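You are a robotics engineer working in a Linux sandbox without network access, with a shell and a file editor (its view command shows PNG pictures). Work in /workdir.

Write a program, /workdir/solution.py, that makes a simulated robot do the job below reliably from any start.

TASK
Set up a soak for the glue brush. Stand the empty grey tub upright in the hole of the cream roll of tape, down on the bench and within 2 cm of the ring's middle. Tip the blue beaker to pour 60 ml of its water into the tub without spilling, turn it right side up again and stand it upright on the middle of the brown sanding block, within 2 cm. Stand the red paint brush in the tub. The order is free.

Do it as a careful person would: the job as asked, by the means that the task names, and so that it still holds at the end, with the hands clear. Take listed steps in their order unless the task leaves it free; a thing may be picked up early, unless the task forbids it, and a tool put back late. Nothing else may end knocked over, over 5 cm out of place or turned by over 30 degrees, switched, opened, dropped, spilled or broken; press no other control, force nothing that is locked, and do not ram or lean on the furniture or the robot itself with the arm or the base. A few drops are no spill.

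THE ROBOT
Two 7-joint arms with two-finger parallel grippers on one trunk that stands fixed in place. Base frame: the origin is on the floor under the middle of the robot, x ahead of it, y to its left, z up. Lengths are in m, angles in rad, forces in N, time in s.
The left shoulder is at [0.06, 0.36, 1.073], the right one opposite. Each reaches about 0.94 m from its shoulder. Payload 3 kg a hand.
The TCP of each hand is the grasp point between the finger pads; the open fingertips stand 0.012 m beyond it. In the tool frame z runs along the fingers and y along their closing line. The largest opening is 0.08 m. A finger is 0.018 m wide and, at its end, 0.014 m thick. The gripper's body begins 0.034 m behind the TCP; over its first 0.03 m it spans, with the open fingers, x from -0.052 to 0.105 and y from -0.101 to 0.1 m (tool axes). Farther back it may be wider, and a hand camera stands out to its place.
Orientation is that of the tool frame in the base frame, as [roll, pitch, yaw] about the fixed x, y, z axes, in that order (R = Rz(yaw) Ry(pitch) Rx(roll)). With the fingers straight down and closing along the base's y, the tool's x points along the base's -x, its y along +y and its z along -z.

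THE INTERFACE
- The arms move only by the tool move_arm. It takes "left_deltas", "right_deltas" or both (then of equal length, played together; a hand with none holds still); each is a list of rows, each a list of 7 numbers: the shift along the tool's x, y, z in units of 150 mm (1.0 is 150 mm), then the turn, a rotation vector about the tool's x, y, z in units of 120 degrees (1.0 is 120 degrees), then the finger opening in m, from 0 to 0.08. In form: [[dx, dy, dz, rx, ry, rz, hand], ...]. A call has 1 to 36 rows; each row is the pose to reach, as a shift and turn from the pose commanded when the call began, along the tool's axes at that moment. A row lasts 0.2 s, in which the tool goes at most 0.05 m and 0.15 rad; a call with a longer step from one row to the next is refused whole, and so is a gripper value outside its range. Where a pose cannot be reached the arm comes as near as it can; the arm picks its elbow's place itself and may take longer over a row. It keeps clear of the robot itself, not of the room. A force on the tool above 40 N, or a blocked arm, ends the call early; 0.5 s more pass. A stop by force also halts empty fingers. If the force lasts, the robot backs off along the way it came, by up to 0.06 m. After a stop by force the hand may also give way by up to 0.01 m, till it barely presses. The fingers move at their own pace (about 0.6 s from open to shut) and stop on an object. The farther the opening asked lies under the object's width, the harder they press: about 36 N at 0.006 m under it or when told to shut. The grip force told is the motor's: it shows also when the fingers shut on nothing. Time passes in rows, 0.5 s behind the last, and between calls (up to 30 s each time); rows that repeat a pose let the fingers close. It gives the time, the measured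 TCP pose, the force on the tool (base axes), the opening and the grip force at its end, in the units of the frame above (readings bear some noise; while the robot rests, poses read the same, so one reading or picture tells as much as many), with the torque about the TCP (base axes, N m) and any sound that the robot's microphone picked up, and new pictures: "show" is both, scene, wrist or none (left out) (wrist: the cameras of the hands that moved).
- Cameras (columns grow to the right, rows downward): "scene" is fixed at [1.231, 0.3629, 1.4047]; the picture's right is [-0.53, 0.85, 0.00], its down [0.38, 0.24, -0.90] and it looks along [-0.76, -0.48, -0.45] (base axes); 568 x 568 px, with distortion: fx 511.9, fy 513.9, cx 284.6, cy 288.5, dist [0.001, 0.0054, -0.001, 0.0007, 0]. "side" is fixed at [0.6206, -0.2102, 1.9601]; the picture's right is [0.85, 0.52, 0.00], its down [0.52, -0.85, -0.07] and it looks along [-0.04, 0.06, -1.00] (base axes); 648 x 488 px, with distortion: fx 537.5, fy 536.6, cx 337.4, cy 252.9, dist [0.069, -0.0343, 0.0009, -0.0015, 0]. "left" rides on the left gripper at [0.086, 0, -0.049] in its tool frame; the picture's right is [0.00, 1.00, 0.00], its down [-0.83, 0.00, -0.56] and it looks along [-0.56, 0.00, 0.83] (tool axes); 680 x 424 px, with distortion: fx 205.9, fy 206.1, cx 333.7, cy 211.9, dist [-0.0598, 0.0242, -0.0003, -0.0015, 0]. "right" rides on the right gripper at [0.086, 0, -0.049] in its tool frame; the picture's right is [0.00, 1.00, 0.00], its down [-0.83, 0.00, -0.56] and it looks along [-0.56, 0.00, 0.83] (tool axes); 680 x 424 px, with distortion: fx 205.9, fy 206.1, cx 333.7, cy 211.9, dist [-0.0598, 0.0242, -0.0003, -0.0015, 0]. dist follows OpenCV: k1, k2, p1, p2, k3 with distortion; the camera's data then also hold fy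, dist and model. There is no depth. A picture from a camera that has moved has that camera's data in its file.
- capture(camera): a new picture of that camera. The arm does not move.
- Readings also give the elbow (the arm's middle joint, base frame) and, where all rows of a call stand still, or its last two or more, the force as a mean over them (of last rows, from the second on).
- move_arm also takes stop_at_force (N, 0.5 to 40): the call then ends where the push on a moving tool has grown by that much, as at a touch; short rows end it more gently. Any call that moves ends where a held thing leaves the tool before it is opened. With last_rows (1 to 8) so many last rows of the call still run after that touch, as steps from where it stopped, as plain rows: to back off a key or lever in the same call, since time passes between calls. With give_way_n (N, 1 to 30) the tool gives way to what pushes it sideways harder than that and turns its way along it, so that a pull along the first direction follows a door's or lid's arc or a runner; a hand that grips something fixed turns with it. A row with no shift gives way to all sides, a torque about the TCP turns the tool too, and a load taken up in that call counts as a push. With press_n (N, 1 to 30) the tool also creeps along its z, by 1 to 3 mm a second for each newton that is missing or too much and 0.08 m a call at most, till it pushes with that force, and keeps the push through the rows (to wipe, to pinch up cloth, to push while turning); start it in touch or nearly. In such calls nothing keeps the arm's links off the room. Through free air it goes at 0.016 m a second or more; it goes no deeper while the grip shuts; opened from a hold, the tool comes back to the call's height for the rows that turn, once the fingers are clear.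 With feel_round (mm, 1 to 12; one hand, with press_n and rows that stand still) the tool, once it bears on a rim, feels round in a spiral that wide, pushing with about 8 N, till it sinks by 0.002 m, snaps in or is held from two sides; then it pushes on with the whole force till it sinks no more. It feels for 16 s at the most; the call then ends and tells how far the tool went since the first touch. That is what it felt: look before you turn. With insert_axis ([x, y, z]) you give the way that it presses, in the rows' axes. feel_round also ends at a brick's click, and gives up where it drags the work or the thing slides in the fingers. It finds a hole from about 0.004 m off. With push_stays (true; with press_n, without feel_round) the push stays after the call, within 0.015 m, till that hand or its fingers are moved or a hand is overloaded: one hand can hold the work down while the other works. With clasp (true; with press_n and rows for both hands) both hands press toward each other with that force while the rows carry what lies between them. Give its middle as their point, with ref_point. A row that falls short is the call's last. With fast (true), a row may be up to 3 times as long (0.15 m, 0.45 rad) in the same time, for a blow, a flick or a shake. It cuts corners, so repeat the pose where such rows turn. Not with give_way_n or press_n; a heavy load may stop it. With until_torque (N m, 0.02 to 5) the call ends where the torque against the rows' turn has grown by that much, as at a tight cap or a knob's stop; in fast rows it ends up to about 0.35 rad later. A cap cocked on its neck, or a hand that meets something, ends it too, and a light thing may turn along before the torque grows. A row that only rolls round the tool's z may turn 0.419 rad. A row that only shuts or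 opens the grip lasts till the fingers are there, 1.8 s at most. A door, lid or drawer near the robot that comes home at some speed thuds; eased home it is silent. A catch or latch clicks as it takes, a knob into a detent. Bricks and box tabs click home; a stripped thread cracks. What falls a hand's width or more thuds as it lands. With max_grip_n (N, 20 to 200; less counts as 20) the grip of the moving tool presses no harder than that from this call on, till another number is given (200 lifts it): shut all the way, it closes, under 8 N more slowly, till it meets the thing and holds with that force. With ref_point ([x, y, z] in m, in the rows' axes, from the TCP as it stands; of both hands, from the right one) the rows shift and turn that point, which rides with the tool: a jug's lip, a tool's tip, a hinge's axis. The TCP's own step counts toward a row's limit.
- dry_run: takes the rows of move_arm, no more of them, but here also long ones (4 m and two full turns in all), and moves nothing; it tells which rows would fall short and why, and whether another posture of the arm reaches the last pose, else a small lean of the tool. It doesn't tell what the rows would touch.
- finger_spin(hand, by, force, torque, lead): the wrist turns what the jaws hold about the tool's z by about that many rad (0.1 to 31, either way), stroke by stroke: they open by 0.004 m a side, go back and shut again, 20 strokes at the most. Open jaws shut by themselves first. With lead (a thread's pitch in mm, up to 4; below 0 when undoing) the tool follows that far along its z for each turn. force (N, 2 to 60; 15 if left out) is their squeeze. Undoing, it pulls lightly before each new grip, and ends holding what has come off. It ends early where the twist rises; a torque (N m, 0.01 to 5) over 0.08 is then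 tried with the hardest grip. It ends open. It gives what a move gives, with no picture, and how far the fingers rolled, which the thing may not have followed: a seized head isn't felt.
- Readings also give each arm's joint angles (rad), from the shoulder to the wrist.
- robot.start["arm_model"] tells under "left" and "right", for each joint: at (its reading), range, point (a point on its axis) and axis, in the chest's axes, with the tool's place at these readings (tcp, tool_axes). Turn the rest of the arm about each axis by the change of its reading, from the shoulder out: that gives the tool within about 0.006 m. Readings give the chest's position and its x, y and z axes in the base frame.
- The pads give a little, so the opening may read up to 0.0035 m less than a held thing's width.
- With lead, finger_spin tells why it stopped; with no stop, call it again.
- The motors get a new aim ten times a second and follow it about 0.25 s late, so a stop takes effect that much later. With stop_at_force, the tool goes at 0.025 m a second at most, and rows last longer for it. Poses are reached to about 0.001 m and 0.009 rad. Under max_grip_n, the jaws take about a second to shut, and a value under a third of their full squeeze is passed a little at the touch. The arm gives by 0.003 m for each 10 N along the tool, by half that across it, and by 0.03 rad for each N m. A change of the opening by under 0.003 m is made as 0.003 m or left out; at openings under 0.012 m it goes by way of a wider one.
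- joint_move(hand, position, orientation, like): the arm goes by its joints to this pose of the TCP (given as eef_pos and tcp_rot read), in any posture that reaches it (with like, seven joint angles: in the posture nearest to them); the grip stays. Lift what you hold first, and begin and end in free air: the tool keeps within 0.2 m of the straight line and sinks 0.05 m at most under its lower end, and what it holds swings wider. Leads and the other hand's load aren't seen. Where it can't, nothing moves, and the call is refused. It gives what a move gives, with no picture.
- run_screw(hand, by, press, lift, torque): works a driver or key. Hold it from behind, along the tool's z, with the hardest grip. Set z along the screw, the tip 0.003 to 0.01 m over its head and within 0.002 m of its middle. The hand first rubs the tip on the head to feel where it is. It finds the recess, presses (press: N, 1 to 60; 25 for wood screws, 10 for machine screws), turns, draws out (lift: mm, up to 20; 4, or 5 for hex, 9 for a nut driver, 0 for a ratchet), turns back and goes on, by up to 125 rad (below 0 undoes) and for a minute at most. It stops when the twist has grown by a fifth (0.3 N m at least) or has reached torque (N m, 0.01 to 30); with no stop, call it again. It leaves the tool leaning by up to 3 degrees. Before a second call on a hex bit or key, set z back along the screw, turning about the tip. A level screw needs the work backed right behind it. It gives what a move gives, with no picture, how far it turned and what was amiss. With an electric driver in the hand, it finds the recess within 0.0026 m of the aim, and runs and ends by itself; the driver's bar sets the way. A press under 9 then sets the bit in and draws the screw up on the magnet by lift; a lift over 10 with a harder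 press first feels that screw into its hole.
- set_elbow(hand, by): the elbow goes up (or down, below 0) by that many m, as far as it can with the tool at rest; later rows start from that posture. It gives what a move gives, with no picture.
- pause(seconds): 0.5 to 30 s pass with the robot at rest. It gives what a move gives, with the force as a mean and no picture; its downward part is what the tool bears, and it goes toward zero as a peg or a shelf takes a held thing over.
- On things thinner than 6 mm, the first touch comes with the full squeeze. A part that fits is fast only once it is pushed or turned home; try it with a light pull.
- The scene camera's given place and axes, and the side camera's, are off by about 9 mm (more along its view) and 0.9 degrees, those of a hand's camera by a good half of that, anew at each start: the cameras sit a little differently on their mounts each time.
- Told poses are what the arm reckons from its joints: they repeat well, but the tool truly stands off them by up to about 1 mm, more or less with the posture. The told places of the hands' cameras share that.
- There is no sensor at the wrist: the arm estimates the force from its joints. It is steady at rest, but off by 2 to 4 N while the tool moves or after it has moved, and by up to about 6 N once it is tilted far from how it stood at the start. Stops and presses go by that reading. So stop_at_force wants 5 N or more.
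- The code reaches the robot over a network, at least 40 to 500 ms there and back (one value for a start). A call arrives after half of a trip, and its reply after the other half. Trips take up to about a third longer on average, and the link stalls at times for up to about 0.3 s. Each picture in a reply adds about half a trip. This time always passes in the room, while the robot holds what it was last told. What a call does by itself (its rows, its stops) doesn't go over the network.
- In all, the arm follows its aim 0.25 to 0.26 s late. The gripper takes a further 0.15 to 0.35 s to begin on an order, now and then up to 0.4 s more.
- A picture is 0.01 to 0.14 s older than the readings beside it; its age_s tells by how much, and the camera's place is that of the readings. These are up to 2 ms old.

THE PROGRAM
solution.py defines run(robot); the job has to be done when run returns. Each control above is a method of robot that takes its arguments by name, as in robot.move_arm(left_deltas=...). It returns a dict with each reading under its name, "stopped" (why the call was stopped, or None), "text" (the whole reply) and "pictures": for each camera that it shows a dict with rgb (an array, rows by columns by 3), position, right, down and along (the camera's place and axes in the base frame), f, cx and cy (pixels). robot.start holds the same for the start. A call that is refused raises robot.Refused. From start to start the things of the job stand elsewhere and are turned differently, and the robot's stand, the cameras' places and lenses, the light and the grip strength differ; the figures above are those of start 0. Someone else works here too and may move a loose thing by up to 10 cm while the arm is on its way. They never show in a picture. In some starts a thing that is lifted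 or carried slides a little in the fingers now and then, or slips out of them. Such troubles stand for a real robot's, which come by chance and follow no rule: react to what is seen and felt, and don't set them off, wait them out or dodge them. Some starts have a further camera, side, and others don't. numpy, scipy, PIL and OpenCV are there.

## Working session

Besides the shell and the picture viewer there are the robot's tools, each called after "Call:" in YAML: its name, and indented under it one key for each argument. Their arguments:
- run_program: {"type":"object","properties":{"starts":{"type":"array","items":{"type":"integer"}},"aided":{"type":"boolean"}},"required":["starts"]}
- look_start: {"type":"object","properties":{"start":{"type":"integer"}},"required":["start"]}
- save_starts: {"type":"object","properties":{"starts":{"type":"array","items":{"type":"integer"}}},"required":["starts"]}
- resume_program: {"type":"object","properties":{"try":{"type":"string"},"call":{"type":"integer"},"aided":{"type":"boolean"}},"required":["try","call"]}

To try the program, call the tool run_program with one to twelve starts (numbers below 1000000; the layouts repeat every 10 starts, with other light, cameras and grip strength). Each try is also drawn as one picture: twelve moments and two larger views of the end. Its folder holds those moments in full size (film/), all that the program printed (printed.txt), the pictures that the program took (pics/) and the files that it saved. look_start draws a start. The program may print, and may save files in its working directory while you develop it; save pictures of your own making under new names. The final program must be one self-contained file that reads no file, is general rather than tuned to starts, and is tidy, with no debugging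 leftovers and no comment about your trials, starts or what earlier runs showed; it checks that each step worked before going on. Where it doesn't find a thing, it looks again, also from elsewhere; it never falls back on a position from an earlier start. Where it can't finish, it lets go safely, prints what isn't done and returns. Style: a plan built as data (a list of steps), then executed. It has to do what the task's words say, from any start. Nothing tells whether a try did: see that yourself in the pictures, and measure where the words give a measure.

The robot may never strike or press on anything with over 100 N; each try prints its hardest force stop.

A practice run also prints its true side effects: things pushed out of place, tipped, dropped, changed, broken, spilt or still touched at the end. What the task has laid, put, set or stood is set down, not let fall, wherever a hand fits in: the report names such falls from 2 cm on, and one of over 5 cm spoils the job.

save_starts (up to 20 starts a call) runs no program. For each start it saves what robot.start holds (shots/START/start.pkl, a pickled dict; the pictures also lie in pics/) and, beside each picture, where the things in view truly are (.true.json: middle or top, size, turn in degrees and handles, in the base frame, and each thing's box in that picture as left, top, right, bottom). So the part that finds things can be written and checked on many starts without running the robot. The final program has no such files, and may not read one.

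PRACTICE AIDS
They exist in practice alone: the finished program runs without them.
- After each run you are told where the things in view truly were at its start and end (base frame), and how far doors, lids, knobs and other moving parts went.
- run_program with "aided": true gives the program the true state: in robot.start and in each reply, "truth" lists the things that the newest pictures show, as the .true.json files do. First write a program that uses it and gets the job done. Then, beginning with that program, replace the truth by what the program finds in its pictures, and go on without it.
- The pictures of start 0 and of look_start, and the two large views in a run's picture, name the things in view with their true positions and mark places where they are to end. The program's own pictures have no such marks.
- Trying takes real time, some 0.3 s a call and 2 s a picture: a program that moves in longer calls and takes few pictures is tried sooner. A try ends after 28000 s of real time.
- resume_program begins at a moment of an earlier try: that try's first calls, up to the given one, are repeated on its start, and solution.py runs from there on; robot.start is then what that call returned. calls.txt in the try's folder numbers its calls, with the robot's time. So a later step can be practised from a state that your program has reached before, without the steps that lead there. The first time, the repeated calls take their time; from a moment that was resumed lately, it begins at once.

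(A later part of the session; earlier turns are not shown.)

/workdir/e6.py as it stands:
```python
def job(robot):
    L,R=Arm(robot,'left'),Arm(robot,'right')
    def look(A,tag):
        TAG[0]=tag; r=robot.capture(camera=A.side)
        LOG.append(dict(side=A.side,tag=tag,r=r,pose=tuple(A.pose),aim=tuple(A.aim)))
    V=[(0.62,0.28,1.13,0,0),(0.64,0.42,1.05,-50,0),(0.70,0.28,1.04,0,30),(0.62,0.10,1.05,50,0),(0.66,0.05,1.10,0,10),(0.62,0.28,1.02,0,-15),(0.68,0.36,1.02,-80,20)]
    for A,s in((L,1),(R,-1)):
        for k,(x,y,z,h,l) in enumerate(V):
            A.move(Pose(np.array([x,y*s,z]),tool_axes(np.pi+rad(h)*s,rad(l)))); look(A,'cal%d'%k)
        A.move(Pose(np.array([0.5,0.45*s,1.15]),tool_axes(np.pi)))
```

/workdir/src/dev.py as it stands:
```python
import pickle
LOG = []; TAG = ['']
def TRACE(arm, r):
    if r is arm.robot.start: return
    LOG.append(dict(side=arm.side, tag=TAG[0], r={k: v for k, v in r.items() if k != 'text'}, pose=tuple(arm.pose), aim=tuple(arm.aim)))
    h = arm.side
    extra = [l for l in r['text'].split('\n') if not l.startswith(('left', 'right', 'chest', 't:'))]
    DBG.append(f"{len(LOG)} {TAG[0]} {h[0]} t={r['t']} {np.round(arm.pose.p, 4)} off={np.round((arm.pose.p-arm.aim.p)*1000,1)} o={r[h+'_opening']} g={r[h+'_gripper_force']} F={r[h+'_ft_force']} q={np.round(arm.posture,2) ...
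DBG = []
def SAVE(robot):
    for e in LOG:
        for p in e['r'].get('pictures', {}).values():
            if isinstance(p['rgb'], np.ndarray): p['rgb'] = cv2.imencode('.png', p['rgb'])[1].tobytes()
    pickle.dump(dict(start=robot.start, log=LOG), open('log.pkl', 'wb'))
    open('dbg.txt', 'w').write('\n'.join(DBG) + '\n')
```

Call:
run_program:
  starts: [0,1,3,4,5,6,7,8,9,12,13,15]
  aided: true

```text
start 0: the program crashed; ended at 0 s after 0 calls; force stops 0; side effects: none; picture: runs/009_start0/film.png
truly, at the start (base frame, m): glue tub middle [0.594, -0.304, 0.893], turned 177.0 degrees; workbench top top [0.952, -0.05, 0.85], turned -180.0 degrees; water beaker middle [0.763, 0.109, 0.89], turned -119.0 degrees; sanding block middle [0.619, 0.197, 0.865], turned 156.0 degrees; paint brush middle [0.732, -0.461, 0.857], turned -128.0 degrees
truly, at the end (base frame, m): glue tub middle [0.594, -0.304, 0.893], turned 177.0 degrees; workbench top top [0.952, -0.05, 0.85], turned -180.0 degrees; water beaker middle [0.763, 0.109, 0.89], turned -119.0 degrees; sanding block middle [0.619, 0.197, 0.865], turned 156.0 degrees; paint brush middle [0.732, -0.461, 0.857], turned -128.0 degrees
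Traceback (most recent call last):
KeyError: 'run'

start 1: the program crashed; ended at 0 s after 0 calls; force stops 0; side effects: none; picture: runs/009_start1/film.png
truly, at the start (base frame, m): glue tub middle [0.752, -0.197, 0.893], turned 58.0 degrees; workbench top top [0.952, 0.0, 0.85], turned -180.0 degrees; water beaker middle [0.596, 0.187, 0.89], turned 160.0 degrees; sanding block middle [0.741, 0.338, 0.865], turned -36.0 degrees; paint brush middle [0.711, -0.558, 0.857], turned 106.0 degrees; masking tape middle [0.678, 0.038, 0.862], turned -180.0 degrees; cam bolt middle [0.924, 0.21, 0.874], turned -89.0 degrees; drawer runner middle [0.871, 0.0, 0.867], turned -91.0 degrees; bolted drawer front middle [0.917, 0.345, 0.856], turned -89.0 degrees
truly, at the end (base frame, m): glue tub middle [0.752, -0.197, 0.893], turned 58.0 degrees; workbench top top [0.952, 0.0, 0.85], turned -180.0 degrees; water beaker middle [0.596, 0.187, 0.89], turned 160.0 degrees; sanding block middle [0.741, 0.338, 0.865], turned -36.0 degrees; paint brush middle [0.711, -0.558, 0.857], turned 106.0 degrees; masking tape middle [0.678, 0.038, 0.862], turned -180.0 degrees; cam bolt middle [0.924, 0.21, 0.874], turned -89.0 degrees; drawer runner middle [0.871, 0.0, 0.867], turned -91.0 degrees; bolted drawer front middle [0.917, 0.345, 0.856], turned -89.0 degrees
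Traceback (most recent call last):
KeyError: 'run'

start 3: the program crashed; ended at 0 s after 0 calls; force stops 0; side effects: none; picture: runs/009_start3/film.png
truly, at the start (base frame, m): glue tub middle [0.685, -0.196, 0.893], turned -149.0 degrees; workbench top top [0.902, -0.05, 0.85], turned -180.0 degrees; water beaker middle [0.581, 0.157, 0.89], turned 87.0 degrees; sanding block middle [0.618, 0.279, 0.865], turned 110.0 degrees; paint brush middle [0.599, -0.568, 0.857], turned 47.0 degrees; masking tape middle [0.687, 0.105, 0.862], turned -180.0 degrees
truly, at the end (base frame, m): glue tub middle [0.685, -0.196, 0.893], turned -149.0 degrees; workbench top top [0.902, -0.05, 0.85], turned -180.0 degrees; water beaker middle [0.581, 0.157, 0.89], turned 87.0 degrees; sanding block middle [0.618, 0.279, 0.865], turned 110.0 degrees; paint brush middle [0.599, -0.568, 0.857], turned 47.0 degrees; masking tape middle [0.687, 0.105, 0.862], turned -180.0 degrees
Traceback (most recent call last):
KeyError: 'run'

start 4: the program crashed; ended at 0 s after 0 calls; force stops 0; side effects: none; picture: runs/009_start4/film.png
truly, at the start (base frame, m): glue tub middle [0.694, -0.231, 0.893], turned 87.0 degrees; workbench top top [0.902, 0.0, 0.85], turned -180.0 degrees; water beaker middle [0.69, 0.104, 0.89], turned 179.0 degrees; sanding block middle [0.596, 0.343, 0.865], turned -20.0 degrees; paint brush middle [0.638, -0.538, 0.857], turned 94.0 degrees; masking tape middle [0.553, 0.117, 0.862], turned 180.0 degrees
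truly, at the end (base frame, m): glue tub middle [0.694, -0.231, 0.893], turned 87.0 degrees; workbench top top [0.902, 0.0, 0.85], turned -180.0 degrees; water beaker middle [0.69, 0.104, 0.89], turned 179.0 degrees; sanding block middle [0.596, 0.343, 0.865], turned -20.0 degrees; paint brush middle [0.638, -0.538, 0.857], turned 94.0 degrees; masking tape middle [0.553, 0.117, 0.862], turned 180.0 degrees
Traceback (most recent call last):
KeyError: 'run'

start 5: the program crashed; ended at 0 s after 0 calls; force stops 0; side effects: none; picture: runs/009_start5/film.png
truly, at the start (base frame, m): glue tub middle [0.765, -0.289, 0.893], turned -102.0 degrees; workbench top top [1.002, -0.05, 0.85], turned 180.0 degrees; water beaker middle [0.681, 0.081, 0.89], turned 123.0 degrees; sanding block middle [0.796, 0.331, 0.865], turned 75.0 degrees; paint brush middle [0.712, -0.454, 0.857], turned 177.0 degrees
truly, at the end (base frame, m): glue tub middle [0.765, -0.289, 0.893], turned -102.0 degrees; workbench top top [1.002, -0.05, 0.85], turned 180.0 degrees; water beaker middle [0.681, 0.081, 0.89], turned 123.0 degrees; sanding block middle [0.796, 0.331, 0.865], turned 75.0 degrees; paint brush middle [0.712, -0.454, 0.857], turned 177.0 degrees
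Traceback (most recent call last):
KeyError: 'run'

start 6: the program crashed; ended at 0 s after 0 calls; force stops 0; side effects: none; picture: runs/009_start6/film.png
truly, at the start (base frame, m): glue tub middle [0.586, -0.205, 0.893], turned 20.0 degrees; workbench top top [0.902, 0.0, 0.85], turned -180.0 degrees; water beaker middle [0.718, 0.094, 0.89], turned -173.0 degrees; sanding block middle [0.653, 0.35, 0.865], turned -56.0 degrees; paint brush middle [0.549, -0.455, 0.857], turned -123.0 degrees; cam bolt middle [0.874, 0.21, 0.874], turned -89.0 degrees; drawer runner middle [0.821, 0.0, 0.867], turned -91.0 degrees; direction switch middle [1.033, 0.124, 1.044], slid to 0.0 (shut 0.0, open 0.012); runner side panel middle [0.84, 0.0, 0.856], turned -91.0 degrees; bolted drawer front middle [0.867, 0.345, 0.856], turned -89.0 degrees; clutch collar middle [1.022, 0.05, 1.018], turned to 315.0 degrees (shut 0.0, open 315.0)
truly, at the end (base frame, m): glue tub middle [0.586, -0.205, 0.893], turned 20.0 degrees; workbench top top [0.902, 0.0, 0.85], turned -180.0 degrees; water beaker middle [0.718, 0.094, 0.89], turned -173.0 degrees; sanding block middle [0.653, 0.35, 0.865], turned -56.0 degrees; paint brush middle [0.549, -0.455, 0.857], turned -123.0 degrees; cam bolt middle [0.874, 0.21, 0.874], turned -89.0 degrees; drawer runner middle [0.821, 0.0, 0.867], turned -91.0 degrees; direction switch middle [1.033, 0.124, 1.044], slid to 0.0 (shut 0.0, open 0.012); runner side panel middle [0.84, 0.0, 0.856], turned -91.0 degrees; bolted drawer front middle [0.867, 0.345, 0.856], turned -89.0 degrees; clutch collar middle [1.022, 0.05, 1.018], turned to 315.0 degrees (shut 0.0, open 315.0)
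truly, parts that move: direction switch slides from 0 (shut) to 12 (open) mm: 0 at the start, 0 to 0 on the way, 0 at the end; clutch collar turns from 0 (shut) to 315 (open) degrees: 315 at the start, 315 to 315 on the way, 315 at the end
Traceback (most recent call last):
KeyError: 'run'

start 7: the program crashed; ended at 0 s after 0 calls; force stops 0; side effects: none; picture: runs/009_start7/film.png
truly, at the start (base frame, m): glue tub middle [0.63, -0.183, 0.893], turned -88.0 degrees; workbench top top [0.902, 0.0, 0.85], turned -180.0 degrees; water beaker middle [0.542, 0.224, 0.89], turned -121.0 degrees; sanding block middle [0.567, 0.37, 0.865], turned 165.0 degrees; paint brush middle [0.609, -0.356, 0.857], turned 102.0 degrees; cam bolt middle [0.874, 0.21, 0.874], turned -89.0 degrees; right cam lock middle [0.919, 0.553, 1.118], turned to 0.0 degrees (shut 0.0, open 185.0); bolted drawer front middle [0.867, 0.345, 0.856], turned -89.0 degrees; direction switch middle [1.033, 0.124, 1.044], slid to 0.0 (shut 0.0, open 0.012)
truly, at the end (base frame, m): glue tub middle [0.63, -0.183, 0.893], turned -88.0 degrees; workbench top top [0.902, 0.0, 0.85], turned -180.0 degrees; water beaker middle [0.542, 0.224, 0.89], turned -121.0 degrees; sanding block middle [0.567, 0.37, 0.865], turned 165.0 degrees; paint brush middle [0.609, -0.356, 0.857], turned 102.0 degrees; cam bolt middle [0.874, 0.21, 0.874], turned -89.0 degrees; right cam lock middle [0.919, 0.553, 1.118], turned to 0.0 degrees (shut 0.0, open 185.0); bolted drawer front middle [0.867, 0.345, 0.856], turned -89.0 degrees; direction switch middle [1.033, 0.124, 1.044], slid to 0.0 (shut 0.0, open 0.012)
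truly, parts that move: right cam lock turns from 0 (shut) to 185 (open) degrees: 0 at the start, 0 to 0 on the way, 0 at the end; direction switch slides from 0 (shut) to 12 (open) mm: 0 at the start, 0 to 0 on the way, 0 at the end
Traceback (most recent call last):
KeyError: 'run'

start 8: the program crashed; ended at 0 s after 0 calls; force stops 0; side effects: none; picture: runs/009_start8/film.png
truly, at the start (base frame, m): glue tub middle [0.742, -0.163, 0.893], turned 143.0 degrees; workbench top top [0.952, 0.0, 0.85], turned 180.0 degrees; water beaker middle [0.752, 0.145, 0.89], turned -100.0 degrees; sanding block middle [0.655, 0.365, 0.865], turned 26.0 degrees; paint brush middle [0.72, -0.337, 0.857], turned -112.0 degrees; side panel runner roller middle [0.868, -0.136, 0.868], turned to 0.0 degrees (shut 0.0, open 360.0); masking tape middle [0.73, -0.015, 0.862], turned 180.0 degrees; drawer knob middle [0.917, -0.335, 0.871], turned -89.0 degrees; runner screw middle [0.868, -0.1, 0.86], turned -91.0 degrees; inspection sticker middle [0.873, -0.436, 0.862], turned -83.0 degrees
truly, at the end (base frame, m): glue tub middle [0.742, -0.163, 0.893], turned 143.0 degrees; workbench top top [0.952, 0.0, 0.85], turned 180.0 degrees; water beaker middle [0.752, 0.145, 0.89], turned -100.0 degrees; sanding block middle [0.655, 0.365, 0.865], turned 26.0 degrees; paint brush middle [0.72, -0.337, 0.857], turned -112.0 degrees; side panel runner roller middle [0.868, -0.136, 0.868], turned to 0.0 degrees (shut 0.0, open 360.0); masking tape middle [0.73, -0.015, 0.862], turned 180.0 degrees; drawer knob middle [0.917, -0.335, 0.871], turned -89.0 degrees; runner screw middle [0.868, -0.1, 0.86], turned -91.0 degrees; inspection sticker middle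 [0.873, -0.436, 0.862], turned -83.0 degrees
truly, parts that move: side panel runner roller turns from 0 (shut) to 360 (open) degrees: 0 at the start, 0 to 0 on the way, 0 at the end
Traceback (most recent call last):
KeyError: 'run'

start 9: the program crashed; ended at 0 s after 0 calls; force stops 0; side effects: none; picture: runs/009_start9/film.png
truly, at the start (base frame, m): glue tub middle [0.796, -0.156, 0.893], turned -160.0 degrees; workbench top top [1.002, 0.05, 0.85], turned -180.0 degrees; water beaker middle [0.74, 0.307, 0.89], turned -84.0 degrees; sanding block middle [0.809, 0.442, 0.865], turned 111.0 degrees; paint brush middle [0.66, -0.394, 0.857], turned 82.0 degrees
truly, at the end (base frame, m): glue tub middle [0.796, -0.156, 0.893], turned -160.0 degrees; workbench top top [1.002, 0.05, 0.85], turned -180.0 degrees; water beaker middle [0.74, 0.307, 0.89], turned -84.0 degrees; sanding block middle [0.809, 0.442, 0.865], turned 111.0 degrees; paint brush middle [0.66, -0.394, 0.857], turned 82.0 degrees
Traceback (most recent call last):
KeyError: 'run'

start 12: the program crashed; ended at 0 s after 0 calls; force stops 0; side effects: none; picture: runs/009_start12/film.png
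truly, at the start (base frame, m): glue tub middle [0.72, -0.164, 0.893], turned 66.0 degrees; workbench top top [1.002, 0.0, 0.85], turned 180.0 degrees; water beaker middle [0.721, 0.095, 0.89], turned 94.0 degrees; sanding block middle [0.753, 0.368, 0.865], turned 165.0 degrees; paint brush middle [0.683, -0.342, 0.857], turned -176.0 degrees; masking tape middle [0.663, -0.015, 0.862], turned 180.0 degrees
truly, at the end (base frame, m): glue tub middle [0.72, -0.164, 0.893], turned 66.0 degrees; workbench top top [1.002, 0.0, 0.85], turned 180.0 degrees; water beaker middle [0.721, 0.095, 0.89], turned 94.0 degrees; sanding block middle [0.753, 0.368, 0.865], turned 165.0 degrees; paint brush middle [0.683, -0.342, 0.857], turned -176.0 degrees; masking tape middle [0.663, -0.015, 0.862], turned 180.0 degrees
Traceback (most recent call last):
KeyError: 'run'

start 13: the program crashed; ended at 0 s after 0 calls; force stops 0; side effects: none; picture: runs/009_start13/film.png
truly, at the start (base frame, m): glue tub middle [0.685, -0.196, 0.893], turned -149.0 degrees; workbench top top [0.902, -0.05, 0.85], turned -180.0 degrees; water beaker middle [0.581, 0.157, 0.89], turned 87.0 degrees; sanding block middle [0.618, 0.279, 0.865], turned 110.0 degrees; paint brush middle [0.599, -0.568, 0.857], turned 47.0 degrees; masking tape middle [0.687, 0.105, 0.862], turned -180.0 degrees
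truly, at the end (base frame, m): glue tub middle [0.685, -0.196, 0.893], turned -149.0 degrees; workbench top top [0.902, -0.05, 0.85], turned -180.0 degrees; water beaker middle [0.581, 0.157, 0.89], turned 87.0 degrees; sanding block middle [0.618, 0.279, 0.865], turned 110.0 degrees; paint brush middle [0.599, -0.568, 0.857], turned 47.0 degrees; masking tape middle [0.687, 0.105, 0.862], turned -180.0 degrees
Traceback (most recent call last):
KeyError: 'run'

start 15: the program crashed; ended at 0 s after 0 calls; force stops 0; side effects: none; picture: runs/009_start15/film.png
truly, at the start (base frame, m): glue tub middle [0.765, -0.289, 0.893], turned -102.0 degrees; workbench top top [1.002, -0.05, 0.85], turned -180.0 degrees; water beaker middle [0.681, 0.081, 0.89], turned 123.0 degrees; sanding block middle [0.796, 0.331, 0.865], turned 75.0 degrees; paint brush middle [0.712, -0.454, 0.857], turned 177.0 degrees
truly, at the end (base frame, m): glue tub middle [0.765, -0.289, 0.893], turned -102.0 degrees; workbench top top [1.002, -0.05, 0.85], turned -180.0 degrees; water beaker middle [0.681, 0.081, 0.89], turned 123.0 degrees; sanding block middle [0.796, 0.331, 0.865], turned 75.0 degrees; paint brush middle [0.712, -0.454, 0.857], turned 177.0 degrees
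Traceback (most recent call last):
KeyError: 'run'
```

```bash
cd /workdir && cat > src/devrun.py <<'E'
def run(robot):
    try: job(robot)
    except Setback as e: print('SETBACK',TAG[0],e)
    finally: SAVE(robot)
E
cat > mk.sh <<'E'
#!/bin/bash
# usage: mk.sh files...
cat "$@" > solution.py && python3 -c "
import runpy; g=runpy.run_path('solution.py'); assert callable(g['run']); print('built', len(open('solution.py').readlines()), 'lines')" && (python3 -m pyflakes solution.py 2>/dev/null | grep -v "imported but unused" ; true)
E
chmod +x mk.sh; rm -rf runs/009_*; ./mk.sh src/a_head.py src/b_arm.py src/c_routes.py src/dev.py src/devrun.py e6.py; python3 -m pyflakes --version; python3 -m pylint --version; python3 -m pycodestyle --version
```

```text
built 459 lines
python3.13: No module named pyflakes
python3.13: No module named pylint
python3.13: No module named pycodestyle
```

Call:
run_program:
  starts: [0,1,3,4,5,6,7,8,9,12]
  aided: true

```text
start 0: the program ran to its end; ended at 53 s after 30 calls; force stops 0; side effects: none; picture: runs/010_start0/film.png
truly, at the start (base frame, m): glue tub middle [0.594, -0.304, 0.893], turned 177.0 degrees; workbench top top [0.952, -0.05, 0.85], turned -180.0 degrees; water beaker middle [0.763, 0.109, 0.89], turned -119.0 degrees; sanding block middle [0.619, 0.197, 0.865], turned 156.0 degrees; paint brush middle [0.732, -0.461, 0.857], turned -128.0 degrees
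truly, at the end (base frame, m): glue tub middle [0.594, -0.304, 0.893], turned 177.0 degrees; workbench top top [0.952, -0.05, 0.85], turned -180.0 degrees; water beaker middle [0.763, 0.109, 0.89], turned -119.0 degrees; sanding block middle [0.619, 0.197, 0.865], turned 156.0 degrees; paint brush middle [0.732, -0.461, 0.857], turned -128.0 degrees
truly, parts that move: right cam lock turns from 0 (shut) to 185 (open) degrees: 0 at the start, 0 to 0 on the way, 0 at the end; left bench drawer slides from 0 (shut) to 380 (open) mm: 0 at the start, 0 to 0 on the way, 0 at the end; drawer box right wheel turns from 0 (shut) to 360 (open) degrees: 0 at the start, 0 to 0 on the way, 0 at the end; side panel runner roller turns from 0 (shut) to 360 (open) degrees: 0 at the start, 0 to 0 on the way, 0 at the end; clutch collar turns from 0 (shut) to 315 (open) degrees: 315 at the start, 315 to 315 on the way, 315 at the end; screwdriver bit turns from 0 (shut) to 360 (open) degrees: 0 at the start, 0 to 0 on the way, 0 at the end; direction switch slides from 0 (shut) to 12 (open) mm: 0 at the start, 0 to 0 on the way, 0 at the end; right bench drawer slides from 0 (shut) to 380 (open) mm: 0 at the start, 0 to 0 on the way, 0 at the end

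start 1: the program ran to its end; ended at 52 s after 30 calls; force stops 0; side effects: none; picture: runs/010_start1/film.png
truly, at the start (base frame, m): glue tub middle [0.752, -0.197, 0.893], turned 58.0 degrees; workbench top top [0.952, 0.0, 0.85], turned -180.0 degrees; water beaker middle [0.596, 0.187, 0.89], turned 160.0 degrees; sanding block middle [0.741, 0.338, 0.865], turned -36.0 degrees; paint brush middle [0.711, -0.558, 0.857], turned 106.0 degrees; masking tape middle [0.678, 0.038, 0.862], turned -180.0 degrees; cam bolt middle [0.924, 0.21, 0.874], turned -89.0 degrees; drawer runner middle [0.871, 0.0, 0.867], turned -91.0 degrees; bolted drawer front middle [0.917, 0.345, 0.856], turned -89.0 degrees
truly, at the end (base frame, m): glue tub middle [0.752, -0.197, 0.893], turned 58.0 degrees; workbench top top [0.952, 0.0, 0.85], turned -180.0 degrees; water beaker middle [0.596, 0.187, 0.89], turned 160.0 degrees; sanding block middle [0.741, 0.338, 0.865], turned -36.0 degrees; paint brush middle [0.711, -0.558, 0.857], turned 106.0 degrees
truly, parts that move: left bench drawer slides from 0 (shut) to 380 (open) mm: 0 at the start, 0 to 0 on the way, 0 at the end; right cam lock turns from 0 (shut) to 185 (open) degrees: 0 at the start, 0 to 0 on the way, 0 at the end; drawer box right wheel turns from 0 (shut) to 360 (open) degrees: 0 at the start, 0 to 0 on the way, 0 at the end; direction switch slides from 0 (shut) to 12 (open) mm: 0 at the start, 0 to 0 on the way, 0 at the end; side panel runner roller turns from 0 (shut) to 360 (open) degrees: 0 at the start, 0 to 0 on the way, 0 at the end; screwdriver bit turns from 0 (shut) to 360 (open) degrees: 0 at the start, 0 to 0 on the way, 0 at the end; clutch collar turns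 from 0 (shut) to 315 (open) degrees: 315 at the start, 315 to 315 on the way, 315 at the end; screwdriver trigger slides from 0 (shut) to 7 (open) mm: -0 at the start, -0 to -0 on the way, -0 at the end

start 3: the program ran to its end; ended at 55 s after 30 calls; force stops 0; side effects: none; picture: runs/010_start3/film.png
truly, at the start (base frame, m): glue tub middle [0.685, -0.196, 0.893], turned -149.0 degrees; workbench top top [0.902, -0.05, 0.85], turned -180.0 degrees; water beaker middle [0.581, 0.157, 0.89], turned 87.0 degrees; sanding block middle [0.618, 0.279, 0.865], turned 110.0 degrees; paint brush middle [0.599, -0.568, 0.857], turned 47.0 degrees; masking tape middle [0.687, 0.105, 0.862], turned -180.0 degrees
truly, at the end (base frame, m): glue tub middle [0.685, -0.196, 0.893], turned -149.0 degrees; workbench top top [0.902, -0.05, 0.85], turned -180.0 degrees; water beaker middle [0.581, 0.157, 0.89], turned 87.0 degrees; sanding block middle [0.618, 0.279, 0.865], turned 110.0 degrees; paint brush middle [0.599, -0.568, 0.857], turned 47.0 degrees; inspection sticker middle [0.823, -0.485, 0.862], turned -83.0 degrees
truly, parts that move: right cam lock turns from 0 (shut) to 185 (open) degrees: 0 at the start, 0 to 0 on the way, 0 at the end; left bench drawer slides from 0 (shut) to 380 (open) mm: 0 at the start, 0 to 0 on the way, 0 at the end; drawer box right wheel turns from 0 (shut) to 360 (open) degrees: 0 at the start, 0 to 0 on the way, 0 at the end; direction switch slides from 0 (shut) to 12 (open) mm: 0 at the start, 0 to 0 on the way, 0 at the end; side panel runner roller turns from 0 (shut) to 360 (open) degrees: 0 at the start, 0 to 0 on the way, 0 at the end; clutch collar turns from 0 (shut) to 315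 (open) degrees: 315 at the start, 315 to 315 on the way, 315 at the end; screwdriver bit turns from 0 (shut) to 360 (open) degrees: 0 at the start, 0 to 0 on the way, 0 at the end; screwdriver trigger slides from 0 (shut) to 7 (open) mm: -0 at the start, -0 to -0 on the way, -0 at the end

start 4: the program ran to its end; ended at 56 s after 30 calls; force stops 0; side effects: none; picture: runs/010_start4/film.png
truly, at the start (base frame, m): glue tub middle [0.694, -0.231, 0.893], turned 87.0 degrees; workbench top top [0.902, 0.0, 0.85], turned -180.0 degrees; water beaker middle [0.69, 0.104, 0.89], turned 179.0 degrees; sanding block middle [0.596, 0.343, 0.865], turned -20.0 degrees; paint brush middle [0.638, -0.538, 0.857], turned 94.0 degrees; masking tape middle [0.553, 0.117, 0.862], turned 180.0 degrees
truly, at the end (base frame, m): glue tub middle [0.694, -0.231, 0.893], turned 87.0 degrees; workbench top top [0.902, 0.0, 0.85], turned -180.0 degrees; water beaker middle [0.69, 0.104, 0.89], turned 179.0 degrees; sanding block middle [0.596, 0.343, 0.865], turned -20.0 degrees; paint brush middle [0.638, -0.538, 0.857], turned 94.0 degrees; inspection sticker middle [0.823, -0.435, 0.862], turned -83.0 degrees; masking tape middle [0.553, 0.117, 0.862], turned 180.0 degrees
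truly, parts that move: right cam lock turns from 0 (shut) to 185 (open) degrees: 0 at the start, 0 to 0 on the way, 0 at the end; left bench drawer slides from 0 (shut) to 380 (open) mm: 0 at the start, 0 to 0 on the way, 0 at the end; drawer box right wheel turns from 0 (shut) to 360 (open) degrees: 0 at the start, 0 to 0 on the way, 0 at the end; direction switch slides from 0 (shut) to 12 (open) mm: 0 at the start, 0 to 0 on the way, 0 at the end; side panel runner roller turns from 0 (shut) to 360 (open) degrees: 0 at the start, 0 to 0 on the way, 0 at the end; screwdriver trigger slides from 0 (shut) to 7 (open) mm: -0 at the start, -0 to -0 on the way, -0 at the end; clutch collar turns from 0 (shut) to 315 (open) degrees: 315 at the start, 315 to 315 on the way, 315 at the end; screwdriver bit turns from 0 (shut) to 360 (open) degrees: 0 at the start, 0 to 0 on the way, 0 at the end

start 5: the program ran to its end; ended at 53 s after 30 calls; force stops 0; side effects: none; picture: runs/010_start5/film.png
truly, at the start (base frame, m): glue tub middle [0.765, -0.289, 0.893], turned -102.0 degrees; workbench top top [1.002, -0.05, 0.85], turned 180.0 degrees; water beaker middle [0.681, 0.081, 0.89], turned 123.0 degrees; sanding block middle [0.796, 0.331, 0.865], turned 75.0 degrees; paint brush middle [0.712, -0.454, 0.857], turned 177.0 degrees
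truly, at the end (base frame, m): glue tub middle [0.765, -0.289, 0.893], turned -102.0 degrees; workbench top top [1.002, -0.05, 0.85], turned 180.0 degrees; water beaker middle [0.681, 0.081, 0.89], turned 123.0 degrees; sanding block middle [0.796, 0.331, 0.865], turned 75.0 degrees; paint brush middle [0.712, -0.454, 0.857], turned 177.0 degrees
truly, parts that move: left bench drawer slides from 0 (shut) to 380 (open) mm: 0 at the start, 0 to 0 on the way, 0 at the end; drawer box right wheel turns from 0 (shut) to 360 (open) degrees: 0 at the start, 0 to 0 on the way, 0 at the end; right cam lock turns from 0 (shut) to 185 (open) degrees: 0 at the start, 0 to 0 on the way, 0 at the end; side panel runner roller turns from 0 (shut) to 360 (open) degrees: 0 at the start, 0 to 0 on the way, 0 at the end; right bench drawer slides from 0 (shut) to 380 (open) mm: 0 at the start, 0 to 0 on the way, 0 at the end

start 6: the program ran to its end; ended at 59 s after 30 calls; force stops 0; side effects: none; picture: runs/010_start6/film.png
truly, at the start (base frame, m): glue tub middle [0.586, -0.205, 0.893], turned 20.0 degrees; workbench top top [0.902, 0.0, 0.85], turned -180.0 degrees; water beaker middle [0.718, 0.094, 0.89], turned -173.0 degrees; sanding block middle [0.653, 0.35, 0.865], turned -56.0 degrees; paint brush middle [0.549, -0.455, 0.857], turned -123.0 degrees; cam bolt middle [0.874, 0.21, 0.874], turned -89.0 degrees; drawer runner middle [0.821, 0.0, 0.867], turned -91.0 degrees; direction switch middle [1.033, 0.124, 1.044], slid to 0.0 (shut 0.0, open 0.012); runner side panel middle [0.84, 0.0, 0.856], turned -91.0 degrees; bolted drawer front middle [0.867, 0.345, 0.856], turned -89.0 degrees; clutch collar middle [1.022, 0.05,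 1.018], turned to 315.0 degrees (shut 0.0, open 315.0)
truly, at the end (base frame, m): glue tub middle [0.586, -0.205, 0.893], turned 20.0 degrees; workbench top top [0.902, 0.0, 0.85], turned -180.0 degrees; water beaker middle [0.718, 0.094, 0.89], turned -173.0 degrees; sanding block middle [0.653, 0.35, 0.865], turned -56.0 degrees; paint brush middle [0.549, -0.455, 0.857], turned -123.0 degrees; inspection sticker middle [0.823, -0.435, 0.862], turned -83.0 degrees
truly, parts that move: direction switch slides from 0 (shut) to 12 (open) mm: 0 at the start, 0 to 0 on the way, 0 at the end; clutch collar turns from 0 (shut) to 315 (open) degrees: 315 at the start, 315 to 315 on the way, 315 at the end; right cam lock turns from 0 (shut) to 185 (open) degrees: 0 at the start, 0 to 0 on the way, 0 at the end; left bench drawer slides from 0 (shut) to 380 (open) mm: 0 at the start, 0 to 0 on the way, 0 at the end; drawer box right wheel turns from 0 (shut) to 360 (open) degrees: 0 at the start, 0 to 0 on the way, 0 at the end; side panel runner roller turns from 0 (shut) to 360 (open) degrees: 0 at the start, 0 to 0 on the way, 0 at the end; screwdriver bit turns from 0 (shut) to 360 (open) degrees: 0 at the start, 0 to 0 on the way, 0 at the end; screwdriver trigger slides from 0 (shut) to 7 (open) mm: -0 at the start, -0 to -0 on the way, -0 at the end

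start 7: the program ran to its end; ended at 62 s after 30 calls; force stops 0; side effects: none; picture: runs/010_start7/film.png
truly, at the start (base frame, m): glue tub middle [0.63, -0.183, 0.893], turned -88.0 degrees; workbench top top [0.902, 0.0, 0.85], turned -180.0 degrees; water beaker middle [0.542, 0.224, 0.89], turned -121.0 degrees; sanding block middle [0.567, 0.37, 0.865], turned 165.0 degrees; paint brush middle [0.609, -0.356, 0.857], turned 102.0 degrees; cam bolt middle [0.874, 0.21, 0.874], turned -89.0 degrees; right cam lock middle [0.919, 0.553, 1.118], turned to 0.0 degrees (shut 0.0, open 185.0); bolted drawer front middle [0.867, 0.345, 0.856], turned -89.0 degrees; direction switch middle [1.033, 0.124, 1.044], slid to 0.0 (shut 0.0, open 0.012)
truly, at the end (base frame, m): glue tub middle [0.63, -0.183, 0.893], turned -88.0 degrees; workbench top top [0.902, 0.0, 0.85], turned -180.0 degrees; water beaker middle [0.542, 0.224, 0.89], turned -121.0 degrees; sanding block middle [0.567, 0.37, 0.865], turned 165.0 degrees; paint brush middle [0.609, -0.356, 0.857], turned 102.0 degrees; inspection sticker middle [0.823, -0.435, 0.862], turned -83.0 degrees
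truly, parts that move: right cam lock turns from 0 (shut) to 185 (open) degrees: 0 at the start, 0 to 0 on the way, 0 at the end; direction switch slides from 0 (shut) to 12 (open) mm: 0 at the start, 0 to 0 on the way, 0 at the end; left bench drawer slides from 0 (shut) to 380 (open) mm: 0 at the start, 0 to 0 on the way, 0 at the end; drawer box right wheel turns from 0 (shut) to 360 (open) degrees: 0 at the start, 0 to 0 on the way, 0 at the end; side panel runner roller turns from 0 (shut) to 360 (open) degrees: 0 at the start, 0 to 0 on the way, 0 at the end; clutch collar turns from 0 (shut) to 315 (open) degrees: 315 at the start, 315 to 315 on the way, 315 at the end; screwdriver bit turns from 0 (shut) to 360 (open) degrees: 0 at the start, 0 to 0 on the way, 0 at the end; screwdriver trigger slides from 0 (shut) to 7 (open) mm: -0 at the start, -0 to -0 on the way, -0 at the end

start 8: the program ran to its end; ended at 56 s after 30 calls; force stops 0; side effects: none; picture: runs/010_start8/film.png
truly, at the start (base frame, m): glue tub middle [0.742, -0.163, 0.893], turned 143.0 degrees; workbench top top [0.952, 0.0, 0.85], turned 180.0 degrees; water beaker middle [0.752, 0.145, 0.89], turned -100.0 degrees; sanding block middle [0.655, 0.365, 0.865], turned 26.0 degrees; paint brush middle [0.72, -0.337, 0.857], turned -112.0 degrees; side panel runner roller middle [0.868, -0.136, 0.868], turned to 0.0 degrees (shut 0.0, open 360.0); masking tape middle [0.73, -0.015, 0.862], turned 180.0 degrees; drawer knob middle [0.917, -0.335, 0.871], turned -89.0 degrees; runner screw middle [0.868, -0.1, 0.86], turned -91.0 degrees; inspection sticker middle [0.873, -0.436, 0.862], turned -83.0 degrees
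truly, at the end (base frame, m): glue tub middle [0.742, -0.163, 0.893], turned 143.0 degrees; workbench top top [0.952, 0.0, 0.85], turned 180.0 degrees; water beaker middle [0.752, 0.145, 0.89], turned -100.0 degrees; sanding block middle [0.655, 0.365, 0.865], turned 26.0 degrees; paint brush middle [0.72, -0.337, 0.857], turned -112.0 degrees
truly, parts that move: side panel runner roller turns from 0 (shut) to 360 (open) degrees: 0 at the start, 0 to 0 on the way, 0 at the end; left bench drawer slides from 0 (shut) to 380 (open) mm: 0 at the start, 0 to 0 on the way, 0 at the end; right cam lock turns from 0 (shut) to 185 (open) degrees: 0 at the start, 0 to 0 on the way, 0 at the end; drawer box right wheel turns from 0 (shut) to 360 (open) degrees: 0 at the start, 0 to 0 on the way, 0 at the end; screwdriver bit turns from 0 (shut) to 360 (open) degrees: 0 at the start, 0 to 0 on the way, 0 at the end; clutch collar turns from 0 (shut) to 315 (open) degrees: 315 at the start, 315 to 315 on the way, 315 at the end; screwdriver trigger slides from 0 (shut) to 7 (open) mm: -0 at the start, -0 to -0 on the way, -0 at the end; right bench drawer slides from 0 (shut) to 380 (open) mm: 0 at the start, 0 to 0 on the way, 0 at the end

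start 9: the program ran to its end; ended at 56 s after 30 calls; force stops 0; side effects: none; picture: runs/010_start9/film.png
truly, at the start (base frame, m): glue tub middle [0.796, -0.156, 0.893], turned -160.0 degrees; workbench top top [1.002, 0.05, 0.85], turned -180.0 degrees; water beaker middle [0.74, 0.307, 0.89], turned -84.0 degrees; sanding block middle [0.809, 0.442, 0.865], turned 111.0 degrees; paint brush middle [0.66, -0.394, 0.857], turned 82.0 degrees
truly, at the end (base frame, m): glue tub middle [0.796, -0.156, 0.893], turned -160.0 degrees; workbench top top [1.002, 0.05, 0.85], turned -180.0 degrees; water beaker middle [0.74, 0.307, 0.89], turned -84.0 degrees; sanding block middle [0.809, 0.442, 0.865], turned 111.0 degrees; paint brush middle [0.66, -0.394, 0.857], turned 82.0 degrees
truly, parts that move: left bench drawer slides from 0 (shut) to 380 (open) mm: 0 at the start, 0 to 0 on the way, 0 at the end; drawer box right wheel turns from 0 (shut) to 360 (open) degrees: 0 at the start, 0 to 0 on the way, 0 at the end; right cam lock turns from 0 (shut) to 185 (open) degrees: 0 at the start, 0 to 0 on the way, 0 at the end; direction switch slides from 0 (shut) to 12 (open) mm: 0 at the start, 0 to 0 on the way, 0 at the end; side panel runner roller turns from 0 (shut) to 360 (open) degrees: 0 at the start, 0 to 0 on the way, 0 at the end; right bench drawer slides from 0 (shut) to 380 (open) mm: 0 at the start, 0 to 0 on the way, 0 at the end

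start 12: the program ran to its end; ended at 60 s after 30 calls; force stops 0; side effects: none; picture: runs/010_start12/film.png
truly, at the start (base frame, m): glue tub middle [0.72, -0.164, 0.893], turned 66.0 degrees; workbench top top [1.002, 0.0, 0.85], turned 180.0 degrees; water beaker middle [0.721, 0.095, 0.89], turned 94.0 degrees; sanding block middle [0.753, 0.368, 0.865], turned 165.0 degrees; paint brush middle [0.683, -0.342, 0.857], turned -176.0 degrees; masking tape middle [0.663, -0.015, 0.862], turned 180.0 degrees
truly, at the end (base frame, m): glue tub middle [0.72, -0.164, 0.893], turned 66.0 degrees; workbench top top [1.002, 0.0, 0.85], turned 180.0 degrees; water beaker middle [0.721, 0.095, 0.89], turned 94.0 degrees; sanding block middle [0.753, 0.368, 0.865], turned 165.0 degrees; paint brush middle [0.683, -0.342, 0.857], turned -176.0 degrees
truly, parts that move: left bench drawer slides from 0 (shut) to 380 (open) mm: 0 at the start, 0 to 0 on the way, 0 at the end; drawer box right wheel turns from 0 (shut) to 360 (open) degrees: 0 at the start, 0 to 0 on the way, 0 at the end; right cam lock turns from 0 (shut) to 185 (open) degrees: 0 at the start, 0 to 0 on the way, 0 at the end; side panel runner roller turns from 0 (shut) to 360 (open) degrees: 0 at the start, 0 to 0 on the way, 0 at the end; right bench drawer slides from 0 (shut) to 380 (open) mm: 0 at the start, 0 to 0 on the way, 0 at the end
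```

```bash
cd /workdir && python3 dl.py '010_start0,010_start7' 4 0.58 0,0,680,424 cal0 cal1 cal2 cal3 cal4 cal5 cal6
```

```text
(no output)
```

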